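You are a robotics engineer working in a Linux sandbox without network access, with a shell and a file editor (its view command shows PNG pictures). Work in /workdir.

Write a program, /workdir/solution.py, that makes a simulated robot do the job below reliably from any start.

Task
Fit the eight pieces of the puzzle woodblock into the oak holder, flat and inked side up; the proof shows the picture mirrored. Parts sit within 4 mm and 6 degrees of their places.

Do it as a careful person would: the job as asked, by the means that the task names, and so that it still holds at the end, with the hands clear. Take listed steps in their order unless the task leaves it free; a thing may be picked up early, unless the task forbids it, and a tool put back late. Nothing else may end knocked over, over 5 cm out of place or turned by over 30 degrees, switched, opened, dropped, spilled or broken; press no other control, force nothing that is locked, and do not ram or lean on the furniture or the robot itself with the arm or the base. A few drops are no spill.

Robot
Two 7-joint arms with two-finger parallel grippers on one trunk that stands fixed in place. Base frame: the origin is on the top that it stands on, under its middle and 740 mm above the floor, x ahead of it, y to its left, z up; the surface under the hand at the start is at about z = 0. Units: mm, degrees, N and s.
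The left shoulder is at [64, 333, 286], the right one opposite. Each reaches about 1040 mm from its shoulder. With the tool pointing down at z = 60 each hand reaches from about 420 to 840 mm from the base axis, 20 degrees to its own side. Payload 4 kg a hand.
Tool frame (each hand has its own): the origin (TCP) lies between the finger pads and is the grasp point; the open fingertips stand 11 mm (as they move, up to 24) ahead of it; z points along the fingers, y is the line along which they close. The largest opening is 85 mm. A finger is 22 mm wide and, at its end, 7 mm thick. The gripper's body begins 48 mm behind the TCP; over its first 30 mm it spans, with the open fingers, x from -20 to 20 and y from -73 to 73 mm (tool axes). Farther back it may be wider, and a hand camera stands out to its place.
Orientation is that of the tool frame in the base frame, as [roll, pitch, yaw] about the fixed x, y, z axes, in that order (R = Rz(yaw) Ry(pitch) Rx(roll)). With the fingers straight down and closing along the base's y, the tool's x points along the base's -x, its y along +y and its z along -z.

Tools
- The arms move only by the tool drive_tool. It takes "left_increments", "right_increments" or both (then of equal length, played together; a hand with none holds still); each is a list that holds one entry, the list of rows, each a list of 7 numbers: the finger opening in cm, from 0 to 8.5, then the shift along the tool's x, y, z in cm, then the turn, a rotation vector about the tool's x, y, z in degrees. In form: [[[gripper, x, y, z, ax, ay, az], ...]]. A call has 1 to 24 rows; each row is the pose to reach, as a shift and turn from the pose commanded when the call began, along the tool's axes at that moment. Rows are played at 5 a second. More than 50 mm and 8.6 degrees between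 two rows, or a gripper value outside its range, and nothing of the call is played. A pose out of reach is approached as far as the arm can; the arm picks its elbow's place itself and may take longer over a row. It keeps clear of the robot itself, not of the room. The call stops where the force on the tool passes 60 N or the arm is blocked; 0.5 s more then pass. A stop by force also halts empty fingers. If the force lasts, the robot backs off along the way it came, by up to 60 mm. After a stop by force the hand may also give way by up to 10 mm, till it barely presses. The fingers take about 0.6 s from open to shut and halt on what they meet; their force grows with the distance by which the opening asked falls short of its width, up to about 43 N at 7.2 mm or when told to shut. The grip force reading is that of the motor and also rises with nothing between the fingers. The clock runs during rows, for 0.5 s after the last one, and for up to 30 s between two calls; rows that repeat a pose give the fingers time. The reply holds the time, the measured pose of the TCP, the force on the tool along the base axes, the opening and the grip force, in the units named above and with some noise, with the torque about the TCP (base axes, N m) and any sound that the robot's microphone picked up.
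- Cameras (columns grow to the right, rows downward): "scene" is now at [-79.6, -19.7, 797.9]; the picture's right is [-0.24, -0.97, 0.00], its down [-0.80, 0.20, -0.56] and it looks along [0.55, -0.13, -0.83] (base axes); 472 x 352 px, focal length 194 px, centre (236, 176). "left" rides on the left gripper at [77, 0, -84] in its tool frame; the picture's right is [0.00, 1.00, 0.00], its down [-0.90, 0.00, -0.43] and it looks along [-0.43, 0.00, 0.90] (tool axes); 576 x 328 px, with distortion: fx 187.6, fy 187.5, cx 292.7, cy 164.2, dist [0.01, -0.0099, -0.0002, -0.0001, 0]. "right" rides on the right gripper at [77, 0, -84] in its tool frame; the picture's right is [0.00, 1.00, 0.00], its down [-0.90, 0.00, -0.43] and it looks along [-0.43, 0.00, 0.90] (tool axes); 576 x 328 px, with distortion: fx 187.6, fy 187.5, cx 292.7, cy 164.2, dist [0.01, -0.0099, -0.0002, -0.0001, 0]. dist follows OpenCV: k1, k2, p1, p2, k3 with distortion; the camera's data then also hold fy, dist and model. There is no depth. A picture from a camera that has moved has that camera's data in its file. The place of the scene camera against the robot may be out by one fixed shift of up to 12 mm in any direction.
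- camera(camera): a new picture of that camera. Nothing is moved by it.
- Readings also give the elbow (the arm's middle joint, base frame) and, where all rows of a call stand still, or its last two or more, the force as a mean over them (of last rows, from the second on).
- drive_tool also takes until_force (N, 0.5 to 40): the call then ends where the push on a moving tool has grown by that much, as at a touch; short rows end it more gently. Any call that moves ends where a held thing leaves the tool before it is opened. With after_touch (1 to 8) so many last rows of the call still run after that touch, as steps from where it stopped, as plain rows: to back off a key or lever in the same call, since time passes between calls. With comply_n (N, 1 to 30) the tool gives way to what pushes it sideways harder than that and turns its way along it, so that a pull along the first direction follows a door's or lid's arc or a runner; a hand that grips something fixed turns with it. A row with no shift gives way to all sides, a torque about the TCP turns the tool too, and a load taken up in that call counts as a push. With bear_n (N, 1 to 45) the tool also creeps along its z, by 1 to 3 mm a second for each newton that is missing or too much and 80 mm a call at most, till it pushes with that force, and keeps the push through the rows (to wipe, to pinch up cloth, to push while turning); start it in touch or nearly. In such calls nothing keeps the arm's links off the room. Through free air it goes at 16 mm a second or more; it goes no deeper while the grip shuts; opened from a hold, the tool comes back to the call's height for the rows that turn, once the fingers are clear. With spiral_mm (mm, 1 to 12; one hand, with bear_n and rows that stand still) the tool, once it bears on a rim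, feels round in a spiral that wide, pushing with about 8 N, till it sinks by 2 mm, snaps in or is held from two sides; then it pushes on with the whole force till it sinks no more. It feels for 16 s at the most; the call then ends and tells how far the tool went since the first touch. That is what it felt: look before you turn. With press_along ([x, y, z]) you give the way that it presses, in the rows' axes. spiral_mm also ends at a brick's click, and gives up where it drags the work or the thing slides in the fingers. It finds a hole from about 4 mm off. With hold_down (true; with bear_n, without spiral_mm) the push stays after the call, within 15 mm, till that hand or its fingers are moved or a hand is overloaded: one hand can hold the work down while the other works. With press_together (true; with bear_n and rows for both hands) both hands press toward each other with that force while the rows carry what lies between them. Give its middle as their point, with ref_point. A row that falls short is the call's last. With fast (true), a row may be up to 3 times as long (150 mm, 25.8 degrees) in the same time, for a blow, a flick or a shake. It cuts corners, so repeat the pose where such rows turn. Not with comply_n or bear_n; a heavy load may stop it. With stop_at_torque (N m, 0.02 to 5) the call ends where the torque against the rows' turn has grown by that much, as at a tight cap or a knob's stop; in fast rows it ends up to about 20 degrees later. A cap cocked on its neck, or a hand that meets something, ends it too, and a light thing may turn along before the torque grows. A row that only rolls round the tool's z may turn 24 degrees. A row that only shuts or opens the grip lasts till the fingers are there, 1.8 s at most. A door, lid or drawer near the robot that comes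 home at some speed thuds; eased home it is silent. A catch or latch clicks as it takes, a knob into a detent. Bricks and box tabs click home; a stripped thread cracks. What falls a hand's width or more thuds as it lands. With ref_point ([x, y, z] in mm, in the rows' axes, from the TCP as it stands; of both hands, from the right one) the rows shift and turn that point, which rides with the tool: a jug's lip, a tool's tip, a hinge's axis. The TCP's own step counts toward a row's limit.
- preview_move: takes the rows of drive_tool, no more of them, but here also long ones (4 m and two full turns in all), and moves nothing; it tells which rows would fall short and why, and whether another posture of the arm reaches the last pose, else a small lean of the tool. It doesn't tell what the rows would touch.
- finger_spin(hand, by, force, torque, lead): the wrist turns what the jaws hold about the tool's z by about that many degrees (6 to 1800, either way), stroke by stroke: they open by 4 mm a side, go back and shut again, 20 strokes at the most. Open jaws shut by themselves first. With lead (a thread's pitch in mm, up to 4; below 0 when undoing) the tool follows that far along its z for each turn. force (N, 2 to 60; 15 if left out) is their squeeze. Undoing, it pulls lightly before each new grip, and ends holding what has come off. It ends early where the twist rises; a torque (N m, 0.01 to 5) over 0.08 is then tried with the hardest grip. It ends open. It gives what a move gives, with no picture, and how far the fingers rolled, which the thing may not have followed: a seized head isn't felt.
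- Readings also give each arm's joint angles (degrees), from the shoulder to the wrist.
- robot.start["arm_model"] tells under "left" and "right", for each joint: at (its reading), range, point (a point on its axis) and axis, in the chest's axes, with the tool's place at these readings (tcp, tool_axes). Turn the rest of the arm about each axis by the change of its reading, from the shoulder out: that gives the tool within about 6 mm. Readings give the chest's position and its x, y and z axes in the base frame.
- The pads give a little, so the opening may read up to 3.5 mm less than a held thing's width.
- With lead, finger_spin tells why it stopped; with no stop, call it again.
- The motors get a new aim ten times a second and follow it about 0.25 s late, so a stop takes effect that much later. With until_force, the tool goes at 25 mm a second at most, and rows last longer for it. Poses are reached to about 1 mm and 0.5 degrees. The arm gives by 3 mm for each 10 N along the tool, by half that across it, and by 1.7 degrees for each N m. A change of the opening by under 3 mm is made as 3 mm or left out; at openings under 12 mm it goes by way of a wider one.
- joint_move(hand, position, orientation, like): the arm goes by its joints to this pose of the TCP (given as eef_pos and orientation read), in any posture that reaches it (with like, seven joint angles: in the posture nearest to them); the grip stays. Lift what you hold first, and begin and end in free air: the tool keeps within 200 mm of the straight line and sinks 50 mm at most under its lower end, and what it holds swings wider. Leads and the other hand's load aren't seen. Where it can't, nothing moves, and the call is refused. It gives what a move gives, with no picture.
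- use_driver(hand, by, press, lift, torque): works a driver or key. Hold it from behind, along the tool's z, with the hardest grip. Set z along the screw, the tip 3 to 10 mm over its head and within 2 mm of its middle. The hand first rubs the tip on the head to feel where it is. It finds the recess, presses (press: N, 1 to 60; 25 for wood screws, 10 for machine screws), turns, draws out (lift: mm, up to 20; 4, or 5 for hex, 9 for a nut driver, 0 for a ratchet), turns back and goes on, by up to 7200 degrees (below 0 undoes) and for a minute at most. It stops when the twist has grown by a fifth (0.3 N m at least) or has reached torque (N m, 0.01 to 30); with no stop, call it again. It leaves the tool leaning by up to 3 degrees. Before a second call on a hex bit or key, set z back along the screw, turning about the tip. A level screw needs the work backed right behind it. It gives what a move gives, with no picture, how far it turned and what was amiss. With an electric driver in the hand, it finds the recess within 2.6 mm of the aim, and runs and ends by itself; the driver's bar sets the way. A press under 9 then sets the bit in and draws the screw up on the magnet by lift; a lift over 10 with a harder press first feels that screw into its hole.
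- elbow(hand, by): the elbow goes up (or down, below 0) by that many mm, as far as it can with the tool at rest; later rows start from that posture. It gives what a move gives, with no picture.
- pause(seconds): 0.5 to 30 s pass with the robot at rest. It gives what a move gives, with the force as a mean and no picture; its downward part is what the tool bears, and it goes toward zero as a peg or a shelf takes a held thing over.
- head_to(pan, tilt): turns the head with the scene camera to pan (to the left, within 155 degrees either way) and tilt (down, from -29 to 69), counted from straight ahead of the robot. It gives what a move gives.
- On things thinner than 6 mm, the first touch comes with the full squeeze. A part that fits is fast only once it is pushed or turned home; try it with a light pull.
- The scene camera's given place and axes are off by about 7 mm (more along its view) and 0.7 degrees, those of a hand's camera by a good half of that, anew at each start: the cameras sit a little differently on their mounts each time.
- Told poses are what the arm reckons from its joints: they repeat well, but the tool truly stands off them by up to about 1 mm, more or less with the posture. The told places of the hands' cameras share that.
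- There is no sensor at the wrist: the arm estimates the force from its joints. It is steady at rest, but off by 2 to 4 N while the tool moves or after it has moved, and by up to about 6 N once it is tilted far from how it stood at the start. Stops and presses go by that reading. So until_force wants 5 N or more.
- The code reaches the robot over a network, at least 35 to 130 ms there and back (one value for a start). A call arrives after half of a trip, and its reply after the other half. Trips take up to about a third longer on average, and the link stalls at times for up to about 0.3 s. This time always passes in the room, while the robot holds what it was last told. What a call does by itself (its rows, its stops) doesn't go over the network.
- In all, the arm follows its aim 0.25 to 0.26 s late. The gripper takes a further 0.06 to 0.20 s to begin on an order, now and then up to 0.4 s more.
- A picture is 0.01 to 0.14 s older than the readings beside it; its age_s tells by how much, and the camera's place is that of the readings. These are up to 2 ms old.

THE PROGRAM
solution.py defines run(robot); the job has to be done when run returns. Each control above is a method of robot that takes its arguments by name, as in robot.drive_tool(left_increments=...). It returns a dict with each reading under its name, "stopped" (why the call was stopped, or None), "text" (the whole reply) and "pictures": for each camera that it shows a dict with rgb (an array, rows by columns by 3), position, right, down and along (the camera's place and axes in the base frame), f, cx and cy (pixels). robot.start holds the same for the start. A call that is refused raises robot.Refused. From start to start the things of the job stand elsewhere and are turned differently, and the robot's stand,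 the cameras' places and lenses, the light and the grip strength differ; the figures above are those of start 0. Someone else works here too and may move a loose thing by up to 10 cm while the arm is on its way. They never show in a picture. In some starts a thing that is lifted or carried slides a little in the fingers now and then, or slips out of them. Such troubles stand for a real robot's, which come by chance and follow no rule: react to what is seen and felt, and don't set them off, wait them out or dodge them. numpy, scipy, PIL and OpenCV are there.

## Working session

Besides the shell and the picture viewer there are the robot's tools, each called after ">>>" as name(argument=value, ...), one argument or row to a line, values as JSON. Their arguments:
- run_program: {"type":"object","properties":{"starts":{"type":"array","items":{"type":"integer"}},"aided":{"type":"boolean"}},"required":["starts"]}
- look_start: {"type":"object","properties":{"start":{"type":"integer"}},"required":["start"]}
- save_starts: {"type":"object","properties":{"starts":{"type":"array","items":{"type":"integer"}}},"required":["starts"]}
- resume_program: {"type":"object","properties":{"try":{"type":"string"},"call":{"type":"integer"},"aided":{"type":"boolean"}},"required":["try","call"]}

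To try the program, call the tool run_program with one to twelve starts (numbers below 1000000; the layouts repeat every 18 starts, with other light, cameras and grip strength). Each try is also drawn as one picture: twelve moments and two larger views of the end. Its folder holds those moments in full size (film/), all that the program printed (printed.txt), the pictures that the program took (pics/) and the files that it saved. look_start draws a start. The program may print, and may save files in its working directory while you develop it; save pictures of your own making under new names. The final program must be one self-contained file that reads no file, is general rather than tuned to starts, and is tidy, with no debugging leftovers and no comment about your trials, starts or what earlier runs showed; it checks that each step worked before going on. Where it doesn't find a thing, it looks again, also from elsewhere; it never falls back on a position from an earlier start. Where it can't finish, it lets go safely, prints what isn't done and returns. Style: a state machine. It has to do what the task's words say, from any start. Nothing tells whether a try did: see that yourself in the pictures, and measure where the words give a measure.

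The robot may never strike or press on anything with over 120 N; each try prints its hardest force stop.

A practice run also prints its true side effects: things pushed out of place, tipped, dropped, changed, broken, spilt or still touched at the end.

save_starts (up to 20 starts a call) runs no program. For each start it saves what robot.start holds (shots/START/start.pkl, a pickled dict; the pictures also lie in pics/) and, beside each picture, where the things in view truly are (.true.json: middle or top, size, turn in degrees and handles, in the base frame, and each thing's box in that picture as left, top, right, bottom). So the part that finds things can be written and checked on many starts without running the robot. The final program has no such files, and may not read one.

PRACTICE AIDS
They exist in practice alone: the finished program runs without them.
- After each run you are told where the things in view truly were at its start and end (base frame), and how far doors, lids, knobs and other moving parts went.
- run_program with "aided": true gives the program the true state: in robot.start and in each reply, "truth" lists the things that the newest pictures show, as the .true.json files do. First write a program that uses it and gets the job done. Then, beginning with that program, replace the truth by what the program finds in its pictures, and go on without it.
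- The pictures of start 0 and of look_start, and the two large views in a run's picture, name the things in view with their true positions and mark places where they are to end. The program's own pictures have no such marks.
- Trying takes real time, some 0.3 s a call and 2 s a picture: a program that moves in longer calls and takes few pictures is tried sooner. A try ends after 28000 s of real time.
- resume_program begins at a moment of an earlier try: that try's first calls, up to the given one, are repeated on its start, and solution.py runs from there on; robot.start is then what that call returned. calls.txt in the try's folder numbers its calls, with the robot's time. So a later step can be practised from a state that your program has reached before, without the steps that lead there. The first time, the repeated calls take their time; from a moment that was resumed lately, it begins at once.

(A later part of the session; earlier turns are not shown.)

>>> run_program(
  starts=[1,2,4,5,6,7],
  aided=true,
)

```text
start 1: the program ran to its end; ended at 548 s after 398 calls; force stops 0; side effects: none; picture: runs/013_start1/film.png
truly, at the start (base frame, mm): orange woodblock piece middle [363.0, 418.0, 14.0], turned 179.0 degrees; yellow woodblock piece middle [366.0, 199.0, 18.0], turned -124.0 degrees; pink woodblock piece middle [456.0, -203.0, 18.0], turned -89.0 degrees; green woodblock piece middle [274.0, 223.0, 18.0], turned -79.0 degrees; purple woodblock piece middle [439.0, -294.0, 18.0], turned -11.0 degrees; teal woodblock piece middle [459.0, 259.0, 18.0], turned -90.0 degrees; blue woodblock piece middle [269.0, -318.0, 18.0], turned -89.0 degrees; red woodblock piece middle [467.0, -389.0, 17.0], turned -69.0 degrees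; woodblock proof middle [600.0, -90.0, 120.0], turned -90.0 degrees; oak block holder middle [340.0, 10.0, 16.0], turned -90.0 degrees; woodblock work board middle [360.0, 10.0, 5.0], turned -90.0 degrees
truly, at the end (base frame, mm): orange woodblock piece middle [363.0, 6.0, 23.0], turned -90.0 degrees; yellow woodblock piece middle [382.0, 59.0, 23.0], turned -90.0 degrees; pink woodblock piece middle [379.0, -29.0, 23.0], turned -90.0 degrees; green woodblock piece middle [357.0, 54.0, 23.0], turned -89.0 degrees; purple woodblock piece middle [350.0, -36.0, 23.0], turned -89.0 degrees; teal woodblock piece middle [316.0, 10.0, 23.0], turned -89.0 degrees; blue woodblock piece middle [292.0, -22.0, 23.0], turned -90.0 degrees; red woodblock piece middle [295.0, 55.0, 23.0], turned -90.0 degrees; paint jar lid middle [688.0, 781.0, 160.0], turned 24.0 degrees; paint pail lid middle [778.0, 507.0, 171.0], turned 12.0 degrees; paint jar middle [688.0, 781.0, 125.0], turned 24.0 degrees
truly, parts that move: titanium white pail handle turns from -126 (shut) to 126 (open) degrees: 126 at the start, 126 to 126 on the way, 126 at the end
PICK blue: the piece has moved
PICK pink: there is no way to grasp the piece
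All eight pieces lie in the holder.

start 2: the program ran to its end; ended at 469 s after 349 calls; force stops 0; side effects: none; picture: runs/013_start2/film.png
truly, at the start (base frame, mm): orange woodblock piece middle [363.0, 510.0, 16.0], turned 116.0 degrees; yellow woodblock piece middle [264.0, 516.0, 15.0], turned -165.0 degrees; pink woodblock piece middle [415.0, -92.0, 18.0], turned -82.0 degrees; green woodblock piece middle [335.0, 301.0, 18.0], turned -41.0 degrees; purple woodblock piece middle [491.0, -242.0, 18.0], turned -118.0 degrees; teal woodblock piece middle [469.0, 426.0, 18.0], turned -78.0 degrees; blue woodblock piece middle [366.0, -282.0, 18.0], turned 152.0 degrees; red woodblock piece middle [255.0, -96.0, 18.0], turned 21.0 degrees; oak block holder middle [340.0, 110.0, 16.0], turned -90.0 degrees; woodblock work board middle [360.0, 110.0, 5.0], turned -90.0 degrees; woodblock proof middle [600.0, 10.0, 120.0], turned -90.0 degrees
truly, at the end (base frame, mm): orange woodblock piece middle [363.0, 106.0, 23.0], turned -90.0 degrees; yellow woodblock piece middle [382.0, 158.0, 23.0], turned -90.0 degrees; pink woodblock piece middle [379.0, 71.0, 23.0], turned -90.0 degrees; green woodblock piece middle [357.0, 154.0, 23.0], turned -89.0 degrees; purple woodblock piece middle [350.0, 64.0, 23.0], turned -90.0 degrees; teal woodblock piece middle [315.0, 110.0, 23.0], turned -90.0 degrees; blue woodblock piece middle [292.0, 78.0, 23.0], turned -90.0 degrees; red woodblock piece middle [295.0, 155.0, 23.0], turned -90.0 degrees; paint pail lid middle [778.0, 607.0, 171.0], turned 12.0 degrees
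truly, parts that move: titanium white pail handle turns from -126 (shut) to 126 (open) degrees: 126 at the start, 126 to 126 on the way, 126 at the end
All eight pieces lie in the holder.

start 4: the program ran to its end; ended at 428 s after 319 calls; force stops 0; side effects: none; picture: runs/013_start4/film.png
truly, at the start (base frame, mm): orange woodblock piece middle [333.0, 285.0, 18.0], turned 111.0 degrees; yellow woodblock piece middle [291.0, 420.0, 18.0], turned 28.0 degrees; pink woodblock piece middle [392.0, -70.0, 18.0], turned 93.0 degrees; green woodblock piece middle [412.0, 513.0, 15.0], turned 180.0 degrees; purple woodblock piece middle [488.0, -260.0, 20.0], turned 16.0 degrees; teal woodblock piece middle [459.0, 359.0, 18.0], turned -90.0 degrees; blue woodblock piece middle [470.0, -197.0, 18.0], turned 178.0 degrees; red woodblock piece middle [280.0, -272.0, 18.0], turned -159.0 degrees; oak block holder middle [340.0, 110.0, 16.0], turned -90.0 degrees; woodblock work board middle [360.0, 110.0, 5.0], turned -90.0 degrees; woodblock proof middle [600.0, 10.0, 120.0], turned -90.0 degrees
truly, at the end (base frame, mm): orange woodblock piece middle [363.0, 105.0, 23.0], turned -89.0 degrees; yellow woodblock piece middle [382.0, 158.0, 23.0], turned -90.0 degrees; pink woodblock piece middle [379.0, 71.0, 23.0], turned -90.0 degrees; green woodblock piece middle [356.0, 154.0, 23.0], turned -89.0 degrees; purple woodblock piece middle [350.0, 64.0, 23.0], turned -89.0 degrees; teal woodblock piece middle [315.0, 110.0, 23.0], turned -90.0 degrees; blue woodblock piece middle [292.0, 78.0, 23.0], turned -90.0 degrees; red woodblock piece middle [295.0, 155.0, 23.0], turned -90.0 degrees; paint pail lid middle [778.0, 607.0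, 171.0], turned 12.0 degrees
truly, parts that move: titanium white pail handle turns from -126 (shut) to 126 (open) degrees: 126 at the start, 126 to 126 on the way, 126 at the end
PICK purple: the right arm did not get there (stopped in row 7 (right hand): the held thing left the tool; the commanded pose is now the measured one)
All eight pieces lie in the holder.

start 5: the program ran to its end; ended at 514 s after 351 calls; force stops 0; side effects: none; picture: runs/013_start5/film.png
truly, at the start (base frame, mm): orange woodblock piece middle [166.0, 304.0, 18.0], turned -19.0 degrees; yellow woodblock piece middle [266.0, 299.0, 18.0], turned -124.0 degrees; pink woodblock piece middle [310.0, -63.0, 18.0], turned 152.0 degrees; green woodblock piece middle [195.0, 502.0, 18.0], turned -44.0 degrees; purple woodblock piece middle [395.0, -232.0, 18.0], turned -77.0 degrees; teal woodblock piece middle [331.0, 508.0, 17.0], turned 112.0 degrees; blue woodblock piece middle [145.0, -88.0, 18.0], turned 101.0 degrees; red woodblock piece middle [205.0, -222.0, 18.0], turned 7.0 degrees; woodblock proof middle [500.0, 10.0, 120.0], turned -90.0 degrees; woodblock work board middle [260.0, 110.0, 5.0], turned -90.0 degrees; oak block holder middle [240.0, 110.0, 16.0], turned -90.0 degrees
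truly, at the end (base frame, mm): orange woodblock piece middle [263.0, 106.0, 23.0], turned -90.0 degrees; yellow woodblock piece middle [282.0, 158.0, 23.0], turned -90.0 degrees; pink woodblock piece middle [279.0, 71.0, 23.0], turned -90.0 degrees; green woodblock piece middle [256.0, 153.0, 23.0], turned -89.0 degrees; purple woodblock piece middle [250.0, 64.0, 23.0], turned -89.0 degrees; teal woodblock piece middle [216.0, 110.0, 23.0], turned -90.0 degrees; blue woodblock piece middle [192.0, 78.0, 23.0], turned -90.0 degrees; red woodblock piece middle [195.0, 155.0, 23.0], turned -90.0 degrees; paint pail lid middle [678.0, 607.0, 171.0], turned 12.0 degrees; titanium white pail handle middle [689.0, 557.0, 105.0], turned to 126.0 degrees (shut -126.0, open 126.0); paint pail middle [678.0, 607.0, 88.0], turned 12.0 degrees; paint jar lid middle [588.0, 881.0, 160.0], turned 24.0 degrees; paint jar middle [588.0, 881.0, 125.0], turned 24.0 degrees
truly, parts that move: titanium white pail handle turns from -126 (shut) to 126 (open) degrees: 126 at the start, 126 to 126 on the way, 126 at the end
PICK orange: the right arm did not get there (it fell short)
RECOVER orange: the right arm did not get there (it fell short)
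PICK orange: the right arm did not get there (it fell short)
CARRY purple: the right arm did not get there (stopped in row 9 (right hand): the held thing left the tool; the commanded pose is now the measured one)
All eight pieces lie in the holder.

start 6: the program ran to its end; ended at 424 s after 313 calls; force stops 0; side effects: none; picture: runs/013_start6/film.png
truly, at the start (base frame, mm): orange woodblock piece middle [240.0, 311.0, 18.0], turned 91.0 degrees; yellow woodblock piece middle [328.0, 302.0, 18.0], turned -169.0 degrees; pink woodblock piece middle [410.0, -119.0, 18.0], turned 97.0 degrees; green woodblock piece middle [353.0, 464.0, 14.0], turned 20.0 degrees; purple woodblock piece middle [456.0, -272.0, 16.0], turned -159.0 degrees; teal woodblock piece middle [352.0, 216.0, 18.0], turned 173.0 degrees; blue woodblock piece middle [202.0, -228.0, 18.0], turned 106.0 degrees; red woodblock piece middle [283.0, -290.0, 18.0], turned 80.0 degrees; woodblock proof middle [550.0, -40.0, 120.0], turned -90.0 degrees; oak block holder middle [290.0, 60.0, 16.0], turned -90.0 degrees; woodblock work board middle [310.0, 60.0, 5.0], turned -90.0 degrees
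truly, at the end (base frame, mm): orange woodblock piece middle [313.0, 56.0, 23.0], turned -91.0 degrees; yellow woodblock piece middle [332.0, 108.0, 23.0], turned -90.0 degrees; pink woodblock piece middle [329.0, 22.0, 23.0], turned -90.0 degrees; green woodblock piece middle [306.0, 104.0, 23.0], turned -89.0 degrees; purple woodblock piece middle [300.0, 14.0, 23.0], turned -89.0 degrees; teal woodblock piece middle [266.0, 60.0, 23.0], turned -90.0 degrees; blue woodblock piece middle [242.0, 28.0, 23.0], turned -90.0 degrees; red woodblock piece middle [245.0, 105.0, 23.0], turned -90.0 degrees; paint pail lid middle [728.0, 557.0, 171.0], turned 12.0 degrees; paint jar lid middle [638.0, 831.0, 160.0], turned 24.0 degrees; titanium white pail handle middle [738.0, 507.0, 105.0], turned to 126.0 degrees (shut -126.0, open 126.0); paint jar middle [638.0, 831.0, 125.0], turned 24.0 degrees; paint pail middle [728.0, 557.0, 88.0], turned 12.0 degrees
truly, parts that move: titanium white pail handle turns from -126 (shut) to 126 (open) degrees: 126 at the start, 126 to 126 on the way, 126 at the end
All eight pieces lie in the holder.

start 7: the program ran to its end; ended at 390 s after 284 calls; force stops 0; side effects: none; picture: runs/013_start7/film.png
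truly, at the start (base frame, mm): orange woodblock piece middle [377.0, 587.0, 18.0], turned 8.0 degrees; yellow woodblock piece middle [296.0, 397.0, 18.0], turned -67.0 degrees; pink woodblock piece middle [351.0, -20.0, 18.0], turned -178.0 degrees; green woodblock piece middle [283.0, 510.0, 18.0], turned -112.0 degrees; purple woodblock piece middle [473.0, -163.0, 18.0], turned 72.0 degrees; teal woodblock piece middle [433.0, 406.0, 18.0], turned 41.0 degrees; blue woodblock piece middle [217.0, -37.0, 17.0], turned 46.0 degrees; red woodblock piece middle [342.0, -103.0, 18.0], turned 171.0 degrees; woodblock proof middle [600.0, 110.0, 120.0], turned -90.0 degrees; oak block holder middle [340.0, 210.0, 16.0], turned -90.0 degrees; woodblock work board middle [360.0, 210.0, 5.0], turned -90.0 degrees; paint pail lid middle [778.0, 707.0, 171.0], turned 12.0 degrees
truly, at the end (base frame, mm): orange woodblock piece middle [363.0, 205.0, 23.0], turned -89.0 degrees; yellow woodblock piece middle [382.0, 258.0, 23.0], turned -90.0 degrees; pink woodblock piece middle [379.0, 171.0, 23.0], turned -90.0 degrees; green woodblock piece middle [357.0, 253.0, 23.0], turned -89.0 degrees; purple woodblock piece middle [350.0, 164.0, 23.0], turned -89.0 degrees; teal woodblock piece middle [315.0, 210.0, 23.0], turned -90.0 degrees; blue woodblock piece middle [292.0, 178.0, 23.0], turned -90.0 degrees; red woodblock piece middle [295.0, 255.0, 23.0], turned -90.0 degrees
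truly, parts that move: titanium white pail handle turns from -126 (shut) to 126 (open) degrees: 126 at the start, 126 to 126 on the way, 126 at the end
All eight pieces lie in the holder.
```

```bash
cd /workdir && ls && wc -l src/*.py && ls runs 2>/dev/null | tail -20; cat lg.sh build.sh
```

```text
assemble.py
assembly0.pkl
assembly1.pkl
assembly2.pkl
build.sh
calls.py
colours.py
core.py
dev.py
export.py
gaps.py
holder.py
lg.sh
lib0.py
load8.py
pics
regul.py
replay.py
resume.py
runs
shapes.pkl
shapes.py
shapes2.py
sheet.py
shots
show.py
snap.py
solution.py
src
start0
sub.py
t1.py
t_bias.py
t_plan.py
t_scene.py
truths.py
v
vis0.py
   40 src/00_head.py
   38 src/05_outlines.py
  149 src/10_geometry.py
  250 src/20_vision.py
   71 src/30_scene.py
  162 src/40_arm.py
  183 src/50_plan.py
  156 src/60_track.py
  522 src/70_job.py
   92 src/90_dev.py
 1663 total
002_start1
003_start3
004_start3
005_start0
006_start3
007_start3
008_start3
009_start0
009_start3
010_start3
011_start3
012_start0
012_start3
013_start1
013_start2
013_start4
013_start5
013_start6
013_start7
# lg.sh RUN FROM TO : compact trace between calls
awk -v a=$2 -v b=$3 '{ if (match($0,/#[0-9]+/)) n=substr($0,RSTART+1,RLENGTH-1)+0; if (n>=a && n<=b) print }' runs/$1/trace.txt | grep -v "force on the tool changed\| CHOOSE\| FIND" | sed 's/^ *//; s/  */ /g' | cut -c1-${4:-170}
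cd /workdir; cat src/00_head.py src/05_outlines.py src/[1-8]*.py > core.py; cat core.py src/90_dev.py > dev.py
if [ "$1" = clean ]; then cp core.py solution.py; else cp dev.py solution.py; fi
```

```bash
cd /workdir && cat src/00_head.py src/10_geometry.py src/40_arm.py
```

```text
"""Fits the eight pieces of the puzzle woodblock into the oak holder.

The head camera finds the holder, the work board, the proof and, roughly, the pieces. The hand
cameras fit the known outlines to the edges in their pictures, which gives each piece's pose on
the board, in the fingers and in the holder. Pieces go in where they have the most room. The shut
fingertips then press on each, feel that it lies flat and slide it outward against its neighbours,
so that the last one has all the slack to itself.
"""

import itertools
import math
from enum import Enum, auto

import cv2
import numpy as np
from scipy import ndimage, optimize
from scipy.spatial.transform import Rotation

# Heights above the table and sizes, in mm.
BOARD_Z, FLOOR_Z, RIM_Z, THICKNESS = 9.0, 14.0, 23.0, 18.0
SEATED_Z = FLOOR_Z + THICKNESS
HOLDER_SIZE, OPENING_SIZE = (216, 166), (181, 131)
MATCH_STEP = 2.5
EDGE_SWELL = 0.5

# Hue at a saturation of 0.7, its spread, its rise with the saturation; the least saturation under a
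# sheen and without one, the most saturation, the least brightness.
COLOURS = {
    "yellow": (52, 10, 0, 0.42, 0.45, 1.01, 0.3),
    "orange": (19.7, 6.8, 16, 0.42, 0.55, 1.01, 0.35),
    "red": (4, 11, 25, 0.26, 0.47, 1.01, 0.2),
    "pink": (344, 16, 0, 0.15, 0.2, 0.47, 0.35),
    "purple": (270, 22, 0, 0.18, 0.25, 1.01, 0.15),
    "blue": (225, 14, 0, 0.3, 0.38, 1.01, 0.15),
    "teal": (181, 15, 0, 0.22, 0.35, 1.01, 0.12),
    "green": (122, 25, 0, 0.18, 0.25, 1.01, 0.12),
    "oak": (33, 6, 0, 0.46, 0.46, 0.85, 0.25),
    "wood": (33, 14, 0, 0.15, 0.15, 0.46, 0.3),
}



# ---------------------------------------------------------------- geometry

def rigid(shift=(0, 0, 0), turn=(0, 0, 0)):
    """A 4x4 pose from a shift (mm) and a rotation vector (degrees)."""
    pose = np.eye(4)
    pose[:3, :3] = cv2.Rodrigues(np.radians(np.array(turn, float)))[0]
    pose[:3, 3] = shift
    return pose


def level(x, y, z, yaw):
    return rigid((x, y, z), (0, 0, yaw))


def inverse(pose):
    return np.linalg.inv(pose)


def carry_points(pose, points):
    return np.asarray(points, float) @ pose[:3, :3].T + pose[:3, 3]


def turn_of(matrix):
    return Rotation.from_matrix(matrix[:3, :3]).as_rotvec(degrees=True)


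def yaw_of(pose):
    return math.degrees(math.atan2(pose[1, 0] - pose[0, 1], pose[0, 0] + pose[1, 1]))


def tilt_of(pose):
    return math.degrees(math.acos(min(1.0, pose[2, 2])))


def levelled(pose, height=None):
    return level(pose[0, 3], pose[1, 3], pose[2, 3] if height is None else height, yaw_of(pose))


def raised(pose, by):
    return rigid((0, 0, by)) @ pose


def wrap(angle):
    return (angle + 180) % 360 - 180


def solid(points, z=0.0):
    return np.column_stack([points, np.full(len(points), z)])


def rectangle(width, height):
    return np.array([(-1, -1), (1, -1), (1, 1), (-1, 1)]) * (width / 2, height / 2)


def resample(polygon, step):
    ring = np.vstack([polygon, polygon[:1]])
    along = np.r_[0, np.cumsum(np.linalg.norm(np.diff(ring, axis=0), axis=1))]
    at = np.linspace(0, along[-1], int(along[-1] / step), endpoint=False)
    return np.column_stack([np.interp(at, along, ring[:, 0]), np.interp(at, along, ring[:, 1])])


class Shape:
    """A flat-topped thing. Its frame lies in the middle of its top face, with z up."""

    GRID, REACH = 0.25, 125

    def __init__(self, colour, outline, thickness, hole=None):
        moments = cv2.moments(np.float32(outline))
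        self.colour, self.thickness, self.hollow = colour, thickness, hole is not None
        self.home = np.array([moments["m10"], moments["m01"]]) / moments["m00"]
        self.outline = np.array(outline, float) - self.home
        self.radius = np.linalg.norm(self.outline, axis=1).max()
        rings = [(self.outline, thickness)]
        if self.hollow:
            rings.append((hole[::-1] - self.home, RIM_Z - FLOOR_Z))

        points, normals, walls, smooth = [], [], [], []
        for ring, wall in rings:
            samples = resample(ring, 2.5 if self.hollow else 1.5)
            before, after = samples - np.roll(samples, 1, 0), np.roll(samples, -1, 0) - samples
            tangent = (before + after) / np.linalg.norm(before + after, axis=1)[:, None]
            points.append(samples)
            normals.append(np.column_stack([tangent[:, 1], -tangent[:, 0]]))
            walls.append(np.full(len(samples), float(wall)))
            smooth.append((np.roll(tangent, 1, 0) * np.roll(tangent, -1, 0)).sum(1) > 0.9)
        self.points, self.normals = solid(np.vstack(points)), solid(np.vstack(normals))
        self.walls, self.smooth = np.concatenate(walls), np.concatenate(smooth)

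        size = int(2 * self.REACH / self.GRID) + 1
        filled = np.zeros((size, size), np.uint8)
        cv2.fillPoly(filled, [np.int32(np.round((ring + self.REACH) / self.GRID * 16)) for ring, _ in rings],
                     255, cv2.LINE_8, 4)
        outside = cv2.distanceTransform(255 - filled, cv2.DIST_L2, cv2.DIST_MASK_PRECISE)
        within = cv2.distanceTransform(filled, cv2.DIST_L2, cv2.DIST_MASK_PRECISE)
        self.field = (outside - np.maximum(within - 1, 0)) * self.GRID
        self.area = np.count_nonzero(filled) * self.GRID ** 2
        grid = np.mgrid[-110:110:4, -110:110:4].reshape(2, -1).T
        self.interior = solid(grid[self.distance(grid) < -4])
        self.stencils = None

    def distance(self, points):
        """Signed distance of points (own frame, seen from above) from the outline; negative inside."""
        flat = np.asarray(points, float)[..., :2]
        near = np.clip(flat, -self.REACH, self.REACH)
        cells = (near + self.REACH) / self.GRID
        found = ndimage.map_coordinates(self.field, [cells[..., 1], cells[..., 0]], order=1, mode="nearest")
        return found + np.linalg.norm(flat - near, axis=-1)

    def templates(self):
        """(yaw, stencil) pairs: positive on the shape, negative in a band round it."""
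        if self.stencils is None:
            half = math.ceil((self.radius + 8) / MATCH_STEP)
            axis = np.arange(-half, half + 1) * MATCH_STEP
            grid = solid(np.stack(np.meshgrid(axis, axis), -1).reshape(-1, 2))
            self.stencils = []
            for yaw in range(0, 180 if self.hollow else 360, 5 if self.hollow else 10):
                distance = self.distance(carry_points(level(0, 0, 0, -yaw), grid)).reshape(len(axis), -1)
                on, off = distance < 0, (distance > 0) & (distance < 8)
                self.stencils.append((yaw, np.float32(on / on.sum() - off / off.sum()) / 2))
        return self.stencils


class Body:
    """A shape at a pose in the base frame."""

    def __init__(self, shape, pose):
        self.shape, self.pose = shape, pose

    @property
    def place(self):
        return self.pose[:3, 3]

    def distance(self, points):
        return self.shape.distance(carry_points(inverse(self.pose), points))

    def top_at(self, points):
        """Height of the top face's plane over or under these points."""
        normal = self.pose[:3, 2]
        return self.place[2] - (np.asarray(points)[..., :2] - self.place[:2]) @ normal[:2] / normal[2]

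    def rim(self):
        return carry_points(self.pose, self.shape.points)


def tip_ahead(opening):
    """How far the fingertips stand ahead of the TCP at this opening."""
    return float(np.interp(opening, (0, 25, 35, 45, 55, 65, 75, 85), (24, 23.9, 23.1, 21.8, 19.9, 17.5, 14.6, 11)))


# ---------------------------------------------------------------- the arms

DOWN = rigid(turn=(180, 0, 0))
PARK_Z, PARK_BEARINGS = 350, {"left": 35, "right": -25}


class Setback(Exception):
    """A step did not work out."""


def backed(tool, by):
    return tool @ rigid((0, 0, -by))


def hand_spheres(opening):
    """Spheres (x, y, z, radius) in the tool frame that cover fingers, gripper, camera and wrist."""
    half, tip = opening / 2 + 4, tip_ahead(opening)
    return np.array([(x, side * y, z, radius) for side in (1, -1) for x, y, z, radius in (
        (0, half, tip - 11, 11), (0, 55, -62, 22), (0, 0, -100, 42), (85, 25, -95, 27),
        (0, 0, -170, 46), (0, 0, -240, 46), (0, 0, -310, 50))])


class Arm:
    """One arm. `aim` is its commanded pose, `pose` the measured one."""

    UPPER, FORE, WRIST = 420.8, 314.4, 310.0
    NEAREST, FARTHEST, MOST_TWIST, BENDS = 250, 722, 160, (8, 112)

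    def __init__(self, robot, name):
        self.robot, self.name = robot, name
        model = robot.start["arm_model"][name]
        self.shoulder = np.add(robot.start["chest position"], (*model["point"][0][:2], model["point"][1][2]))
        self.sense = np.sign(model["axis"][6][2])
        self.lens = Lens(robot.start["pictures"][name]["rgb"])
        self.note(robot.start)
        self.aim, self.grip = self.pose.copy(), 85.0

    def note(self, reply):
        self.pose = rigid(reply[f"{self.name}_eef_pos"])
        self.pose[:3, :3] = Rotation.from_euler("xyz", reply[f"{self.name}_orientation"], degrees=True).as_matrix()
        self.opening = reply[f"{self.name}_opening"]
        self.twist = self.sense * reply[f"{self.name}_joint angles"][6]
        self.elbow_z = reply[f"{self.name}_elbow"][2]

    def look(self):
        return View(self.robot.camera(camera=self.name)["pictures"][self.name], self.lens, self.pose, self.opening)

    def polar(self, point):
        x, y = point[:2] - self.shoulder[:2]
        return math.hypot(x, y), math.degrees(math.atan2(y, x))

    def upright(self, radius, bearing, height, twist):
        """The pose with the fingers down; with no twist the camera points away from the shoulder."""
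        return level(*self.shoulder[:2], height, bearing) @ level(radius, 0, 0, twist) @ DOWN

    def posture(self, tool):
        """Span from shoulder to wrist, bend and twist of the wrist, and height of the raised elbow."""
        wrist = tool[:3, 3] - self.WRIST * tool[:3, 2] - self.shoulder
        span, out = np.linalg.norm(wrist), math.hypot(*wrist[:2])
        corner = (span ** 2 + self.FORE ** 2 - self.UPPER ** 2) / (2 * span * self.FORE)
        pitch = math.atan2(wrist[2], out) - math.acos(min(1.0, max(-1.0, corner)))
        x, y, z = np.array([*(wrist[:2] / out * math.cos(pitch)), math.sin(pitch)]) @ tool[:3, :3]
        elbow_z = self.shoulder[2] + wrist[2] - self.FORE * math.sin(pitch)
        return span, math.degrees(math.atan2(math.hypot(x, y), z)), math.degrees(math.atan2(y, x)), elbow_z

    def slack(self, tool):
        """How far a pose lies within the arm's limits, in mm or degrees; negative beyond them."""
        span, bend, twist, _ = self.posture(tool)
        return min(span - self.NEAREST, (self.FARTHEST - span) / 3, self.MOST_TWIST - abs(twist),
                   2 * (bend - self.BENDS[0]), self.BENDS[1] - bend)

    def within_reach(self, tool):
        """The pose, shifted toward the shoulder or away from it till it is in easy reach."""
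        wrist = tool[:3, 3] - self.WRIST * tool[:3, 2] - self.shoulder
        out = math.hypot(*wrist[:2])
        wanted = np.clip(out, self.NEAREST + 20, math.sqrt((self.FARTHEST - 20) ** 2 - wrist[2] ** 2))
        return rigid((*(wrist[:2] * (wanted / out - 1)), 0)) @ tool

    def path(self, stops, step):
        """Row poses from the aim through the stops: straight, but round the shoulder and the wrist's stop."""
        def describe(tool, twist):
            radius, bearing = self.polar(tool[:3, 3])
            heading = yaw_of(tool @ DOWN)
            lean = turn_of(DOWN @ level(0, 0, 0, -heading) @ tool)
            return np.array([radius, bearing, tool[2, 3], twist + wrap(heading - bearing - twist), *lean])

        def between(a, b, t):
            _, bearing, height, twist, *lean = a + t * (b - a)
            sweep = math.radians(abs(b[1] - a[1])) + 1e-6
            chord = a[0] * b[0] * math.sin(sweep) / (a[0] * math.sin(t * sweep) + b[0] * math.sin((1 - t) * sweep))
            return self.upright(max(chord, min(a[0], b[0], 300)), bearing, height, twist) @ rigid(turn=lean)

        marks = [describe(self.aim, self.twist)] + [describe(stop, self.posture(stop)[2]) for stop in stops]
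        poses, times = [], np.linspace(0, 1, 25)
        for a, b in zip(marks, marks[1:]):
            dense = [between(a, b, t) for t in times]
            steps = [inverse(p) @ q for p, q in zip(dense, dense[1:])]
            effort = np.cumsum([0] + [max(np.linalg.norm(s[:3, 3]) / step, np.linalg.norm(turn_of(s)) / 7.5, 1e-6)
                                      for s in steps])
            rows = np.linspace(0, effort[-1], math.ceil(effort[-1]) + 1)[1:]
            poses += [between(a, b, t) for t in np.interp(rows, effort, times)]
        return poses

    def drive(self, poses, **options):
        """Plays the poses as rows; returns why the arm stopped early, or None."""
        for first in range(0, len(poses), 23):
            part = poses[first:first + 23]
            rows = [[float(value) for value in (self.grip / 10, *shift[:3, 3] / 10, *turn_of(shift))]
                    for shift in inverse(self.aim) @ np.array(part)]
            reply = self.robot.drive_tool(**{f"{self.name}_increments": [rows]}, **options)
            self.note(reply)
            if reply["stopped"]:
                self.aim = self.pose.copy()
                return reply["stopped"]
            self.aim = part[-1]
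        return None

    def follow(self, poses):
        """Plays the poses and checks that the hand has come to rest at the last."""
        for rows, slack in ((poses + poses[-1:], 2.5), (poses[-1:] * 3, 5)):
            stopped = self.drive(rows)
            if stopped:
                break
            miss = inverse(self.aim) @ self.pose
            if np.linalg.norm(miss[:3, 3]) < slack and np.linalg.norm(turn_of(miss)) < 0.6 * slack:
                return
        self.aim = self.pose.copy()
        raise Setback(f"the {self.name} arm did not get there ({stopped or 'it fell short'})")

    def line(self, goal, step):
        shift = inverse(self.aim) @ goal
        count = max(1, math.ceil(max(np.linalg.norm(shift[:3, 3]) / step, np.linalg.norm(turn_of(shift)) / 5)))
        return [self.aim @ rigid(shift[:3, 3] * t, turn_of(shift) * t) for t in np.arange(1, count + 1) / count]

    def move(self, goal, step=15):
        self.follow(self.line(goal, step))

    def feel(self, goal, force, step=4):
        """Moves in a line till something is touched; returns how many mm were left to go."""
        start = self.aim
        if not self.drive(self.line(goal, step), until_force=force):
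            return 0.0
        way = goal[:3, 3] - start[:3, 3]
        left = float((goal[:3, 3] - self.pose[:3, 3]) @ way / (way @ way))
        stop = rigid(-left * way) @ goal
        if np.linalg.norm(stop[:3, 3] - self.pose[:3, 3]) < 2 and np.linalg.norm(turn_of(inverse(stop) @ self.pose)) < 1:
            self.aim = stop
        return left * float(np.linalg.norm(way))

    def set_grip(self, opening):
        self.grip = min(85.0, opening)
        self.drive([self.aim])

    def raise_elbow(self):
        sag = self.posture(self.aim)[3] - self.elbow_z
        if sag > 20:
            self.note(self.robot.elbow(hand=self.name, by=float(sag)))

    def park_pose(self):
        return self.upright(400, PARK_BEARINGS[self.name], PARK_Z, 0)
```

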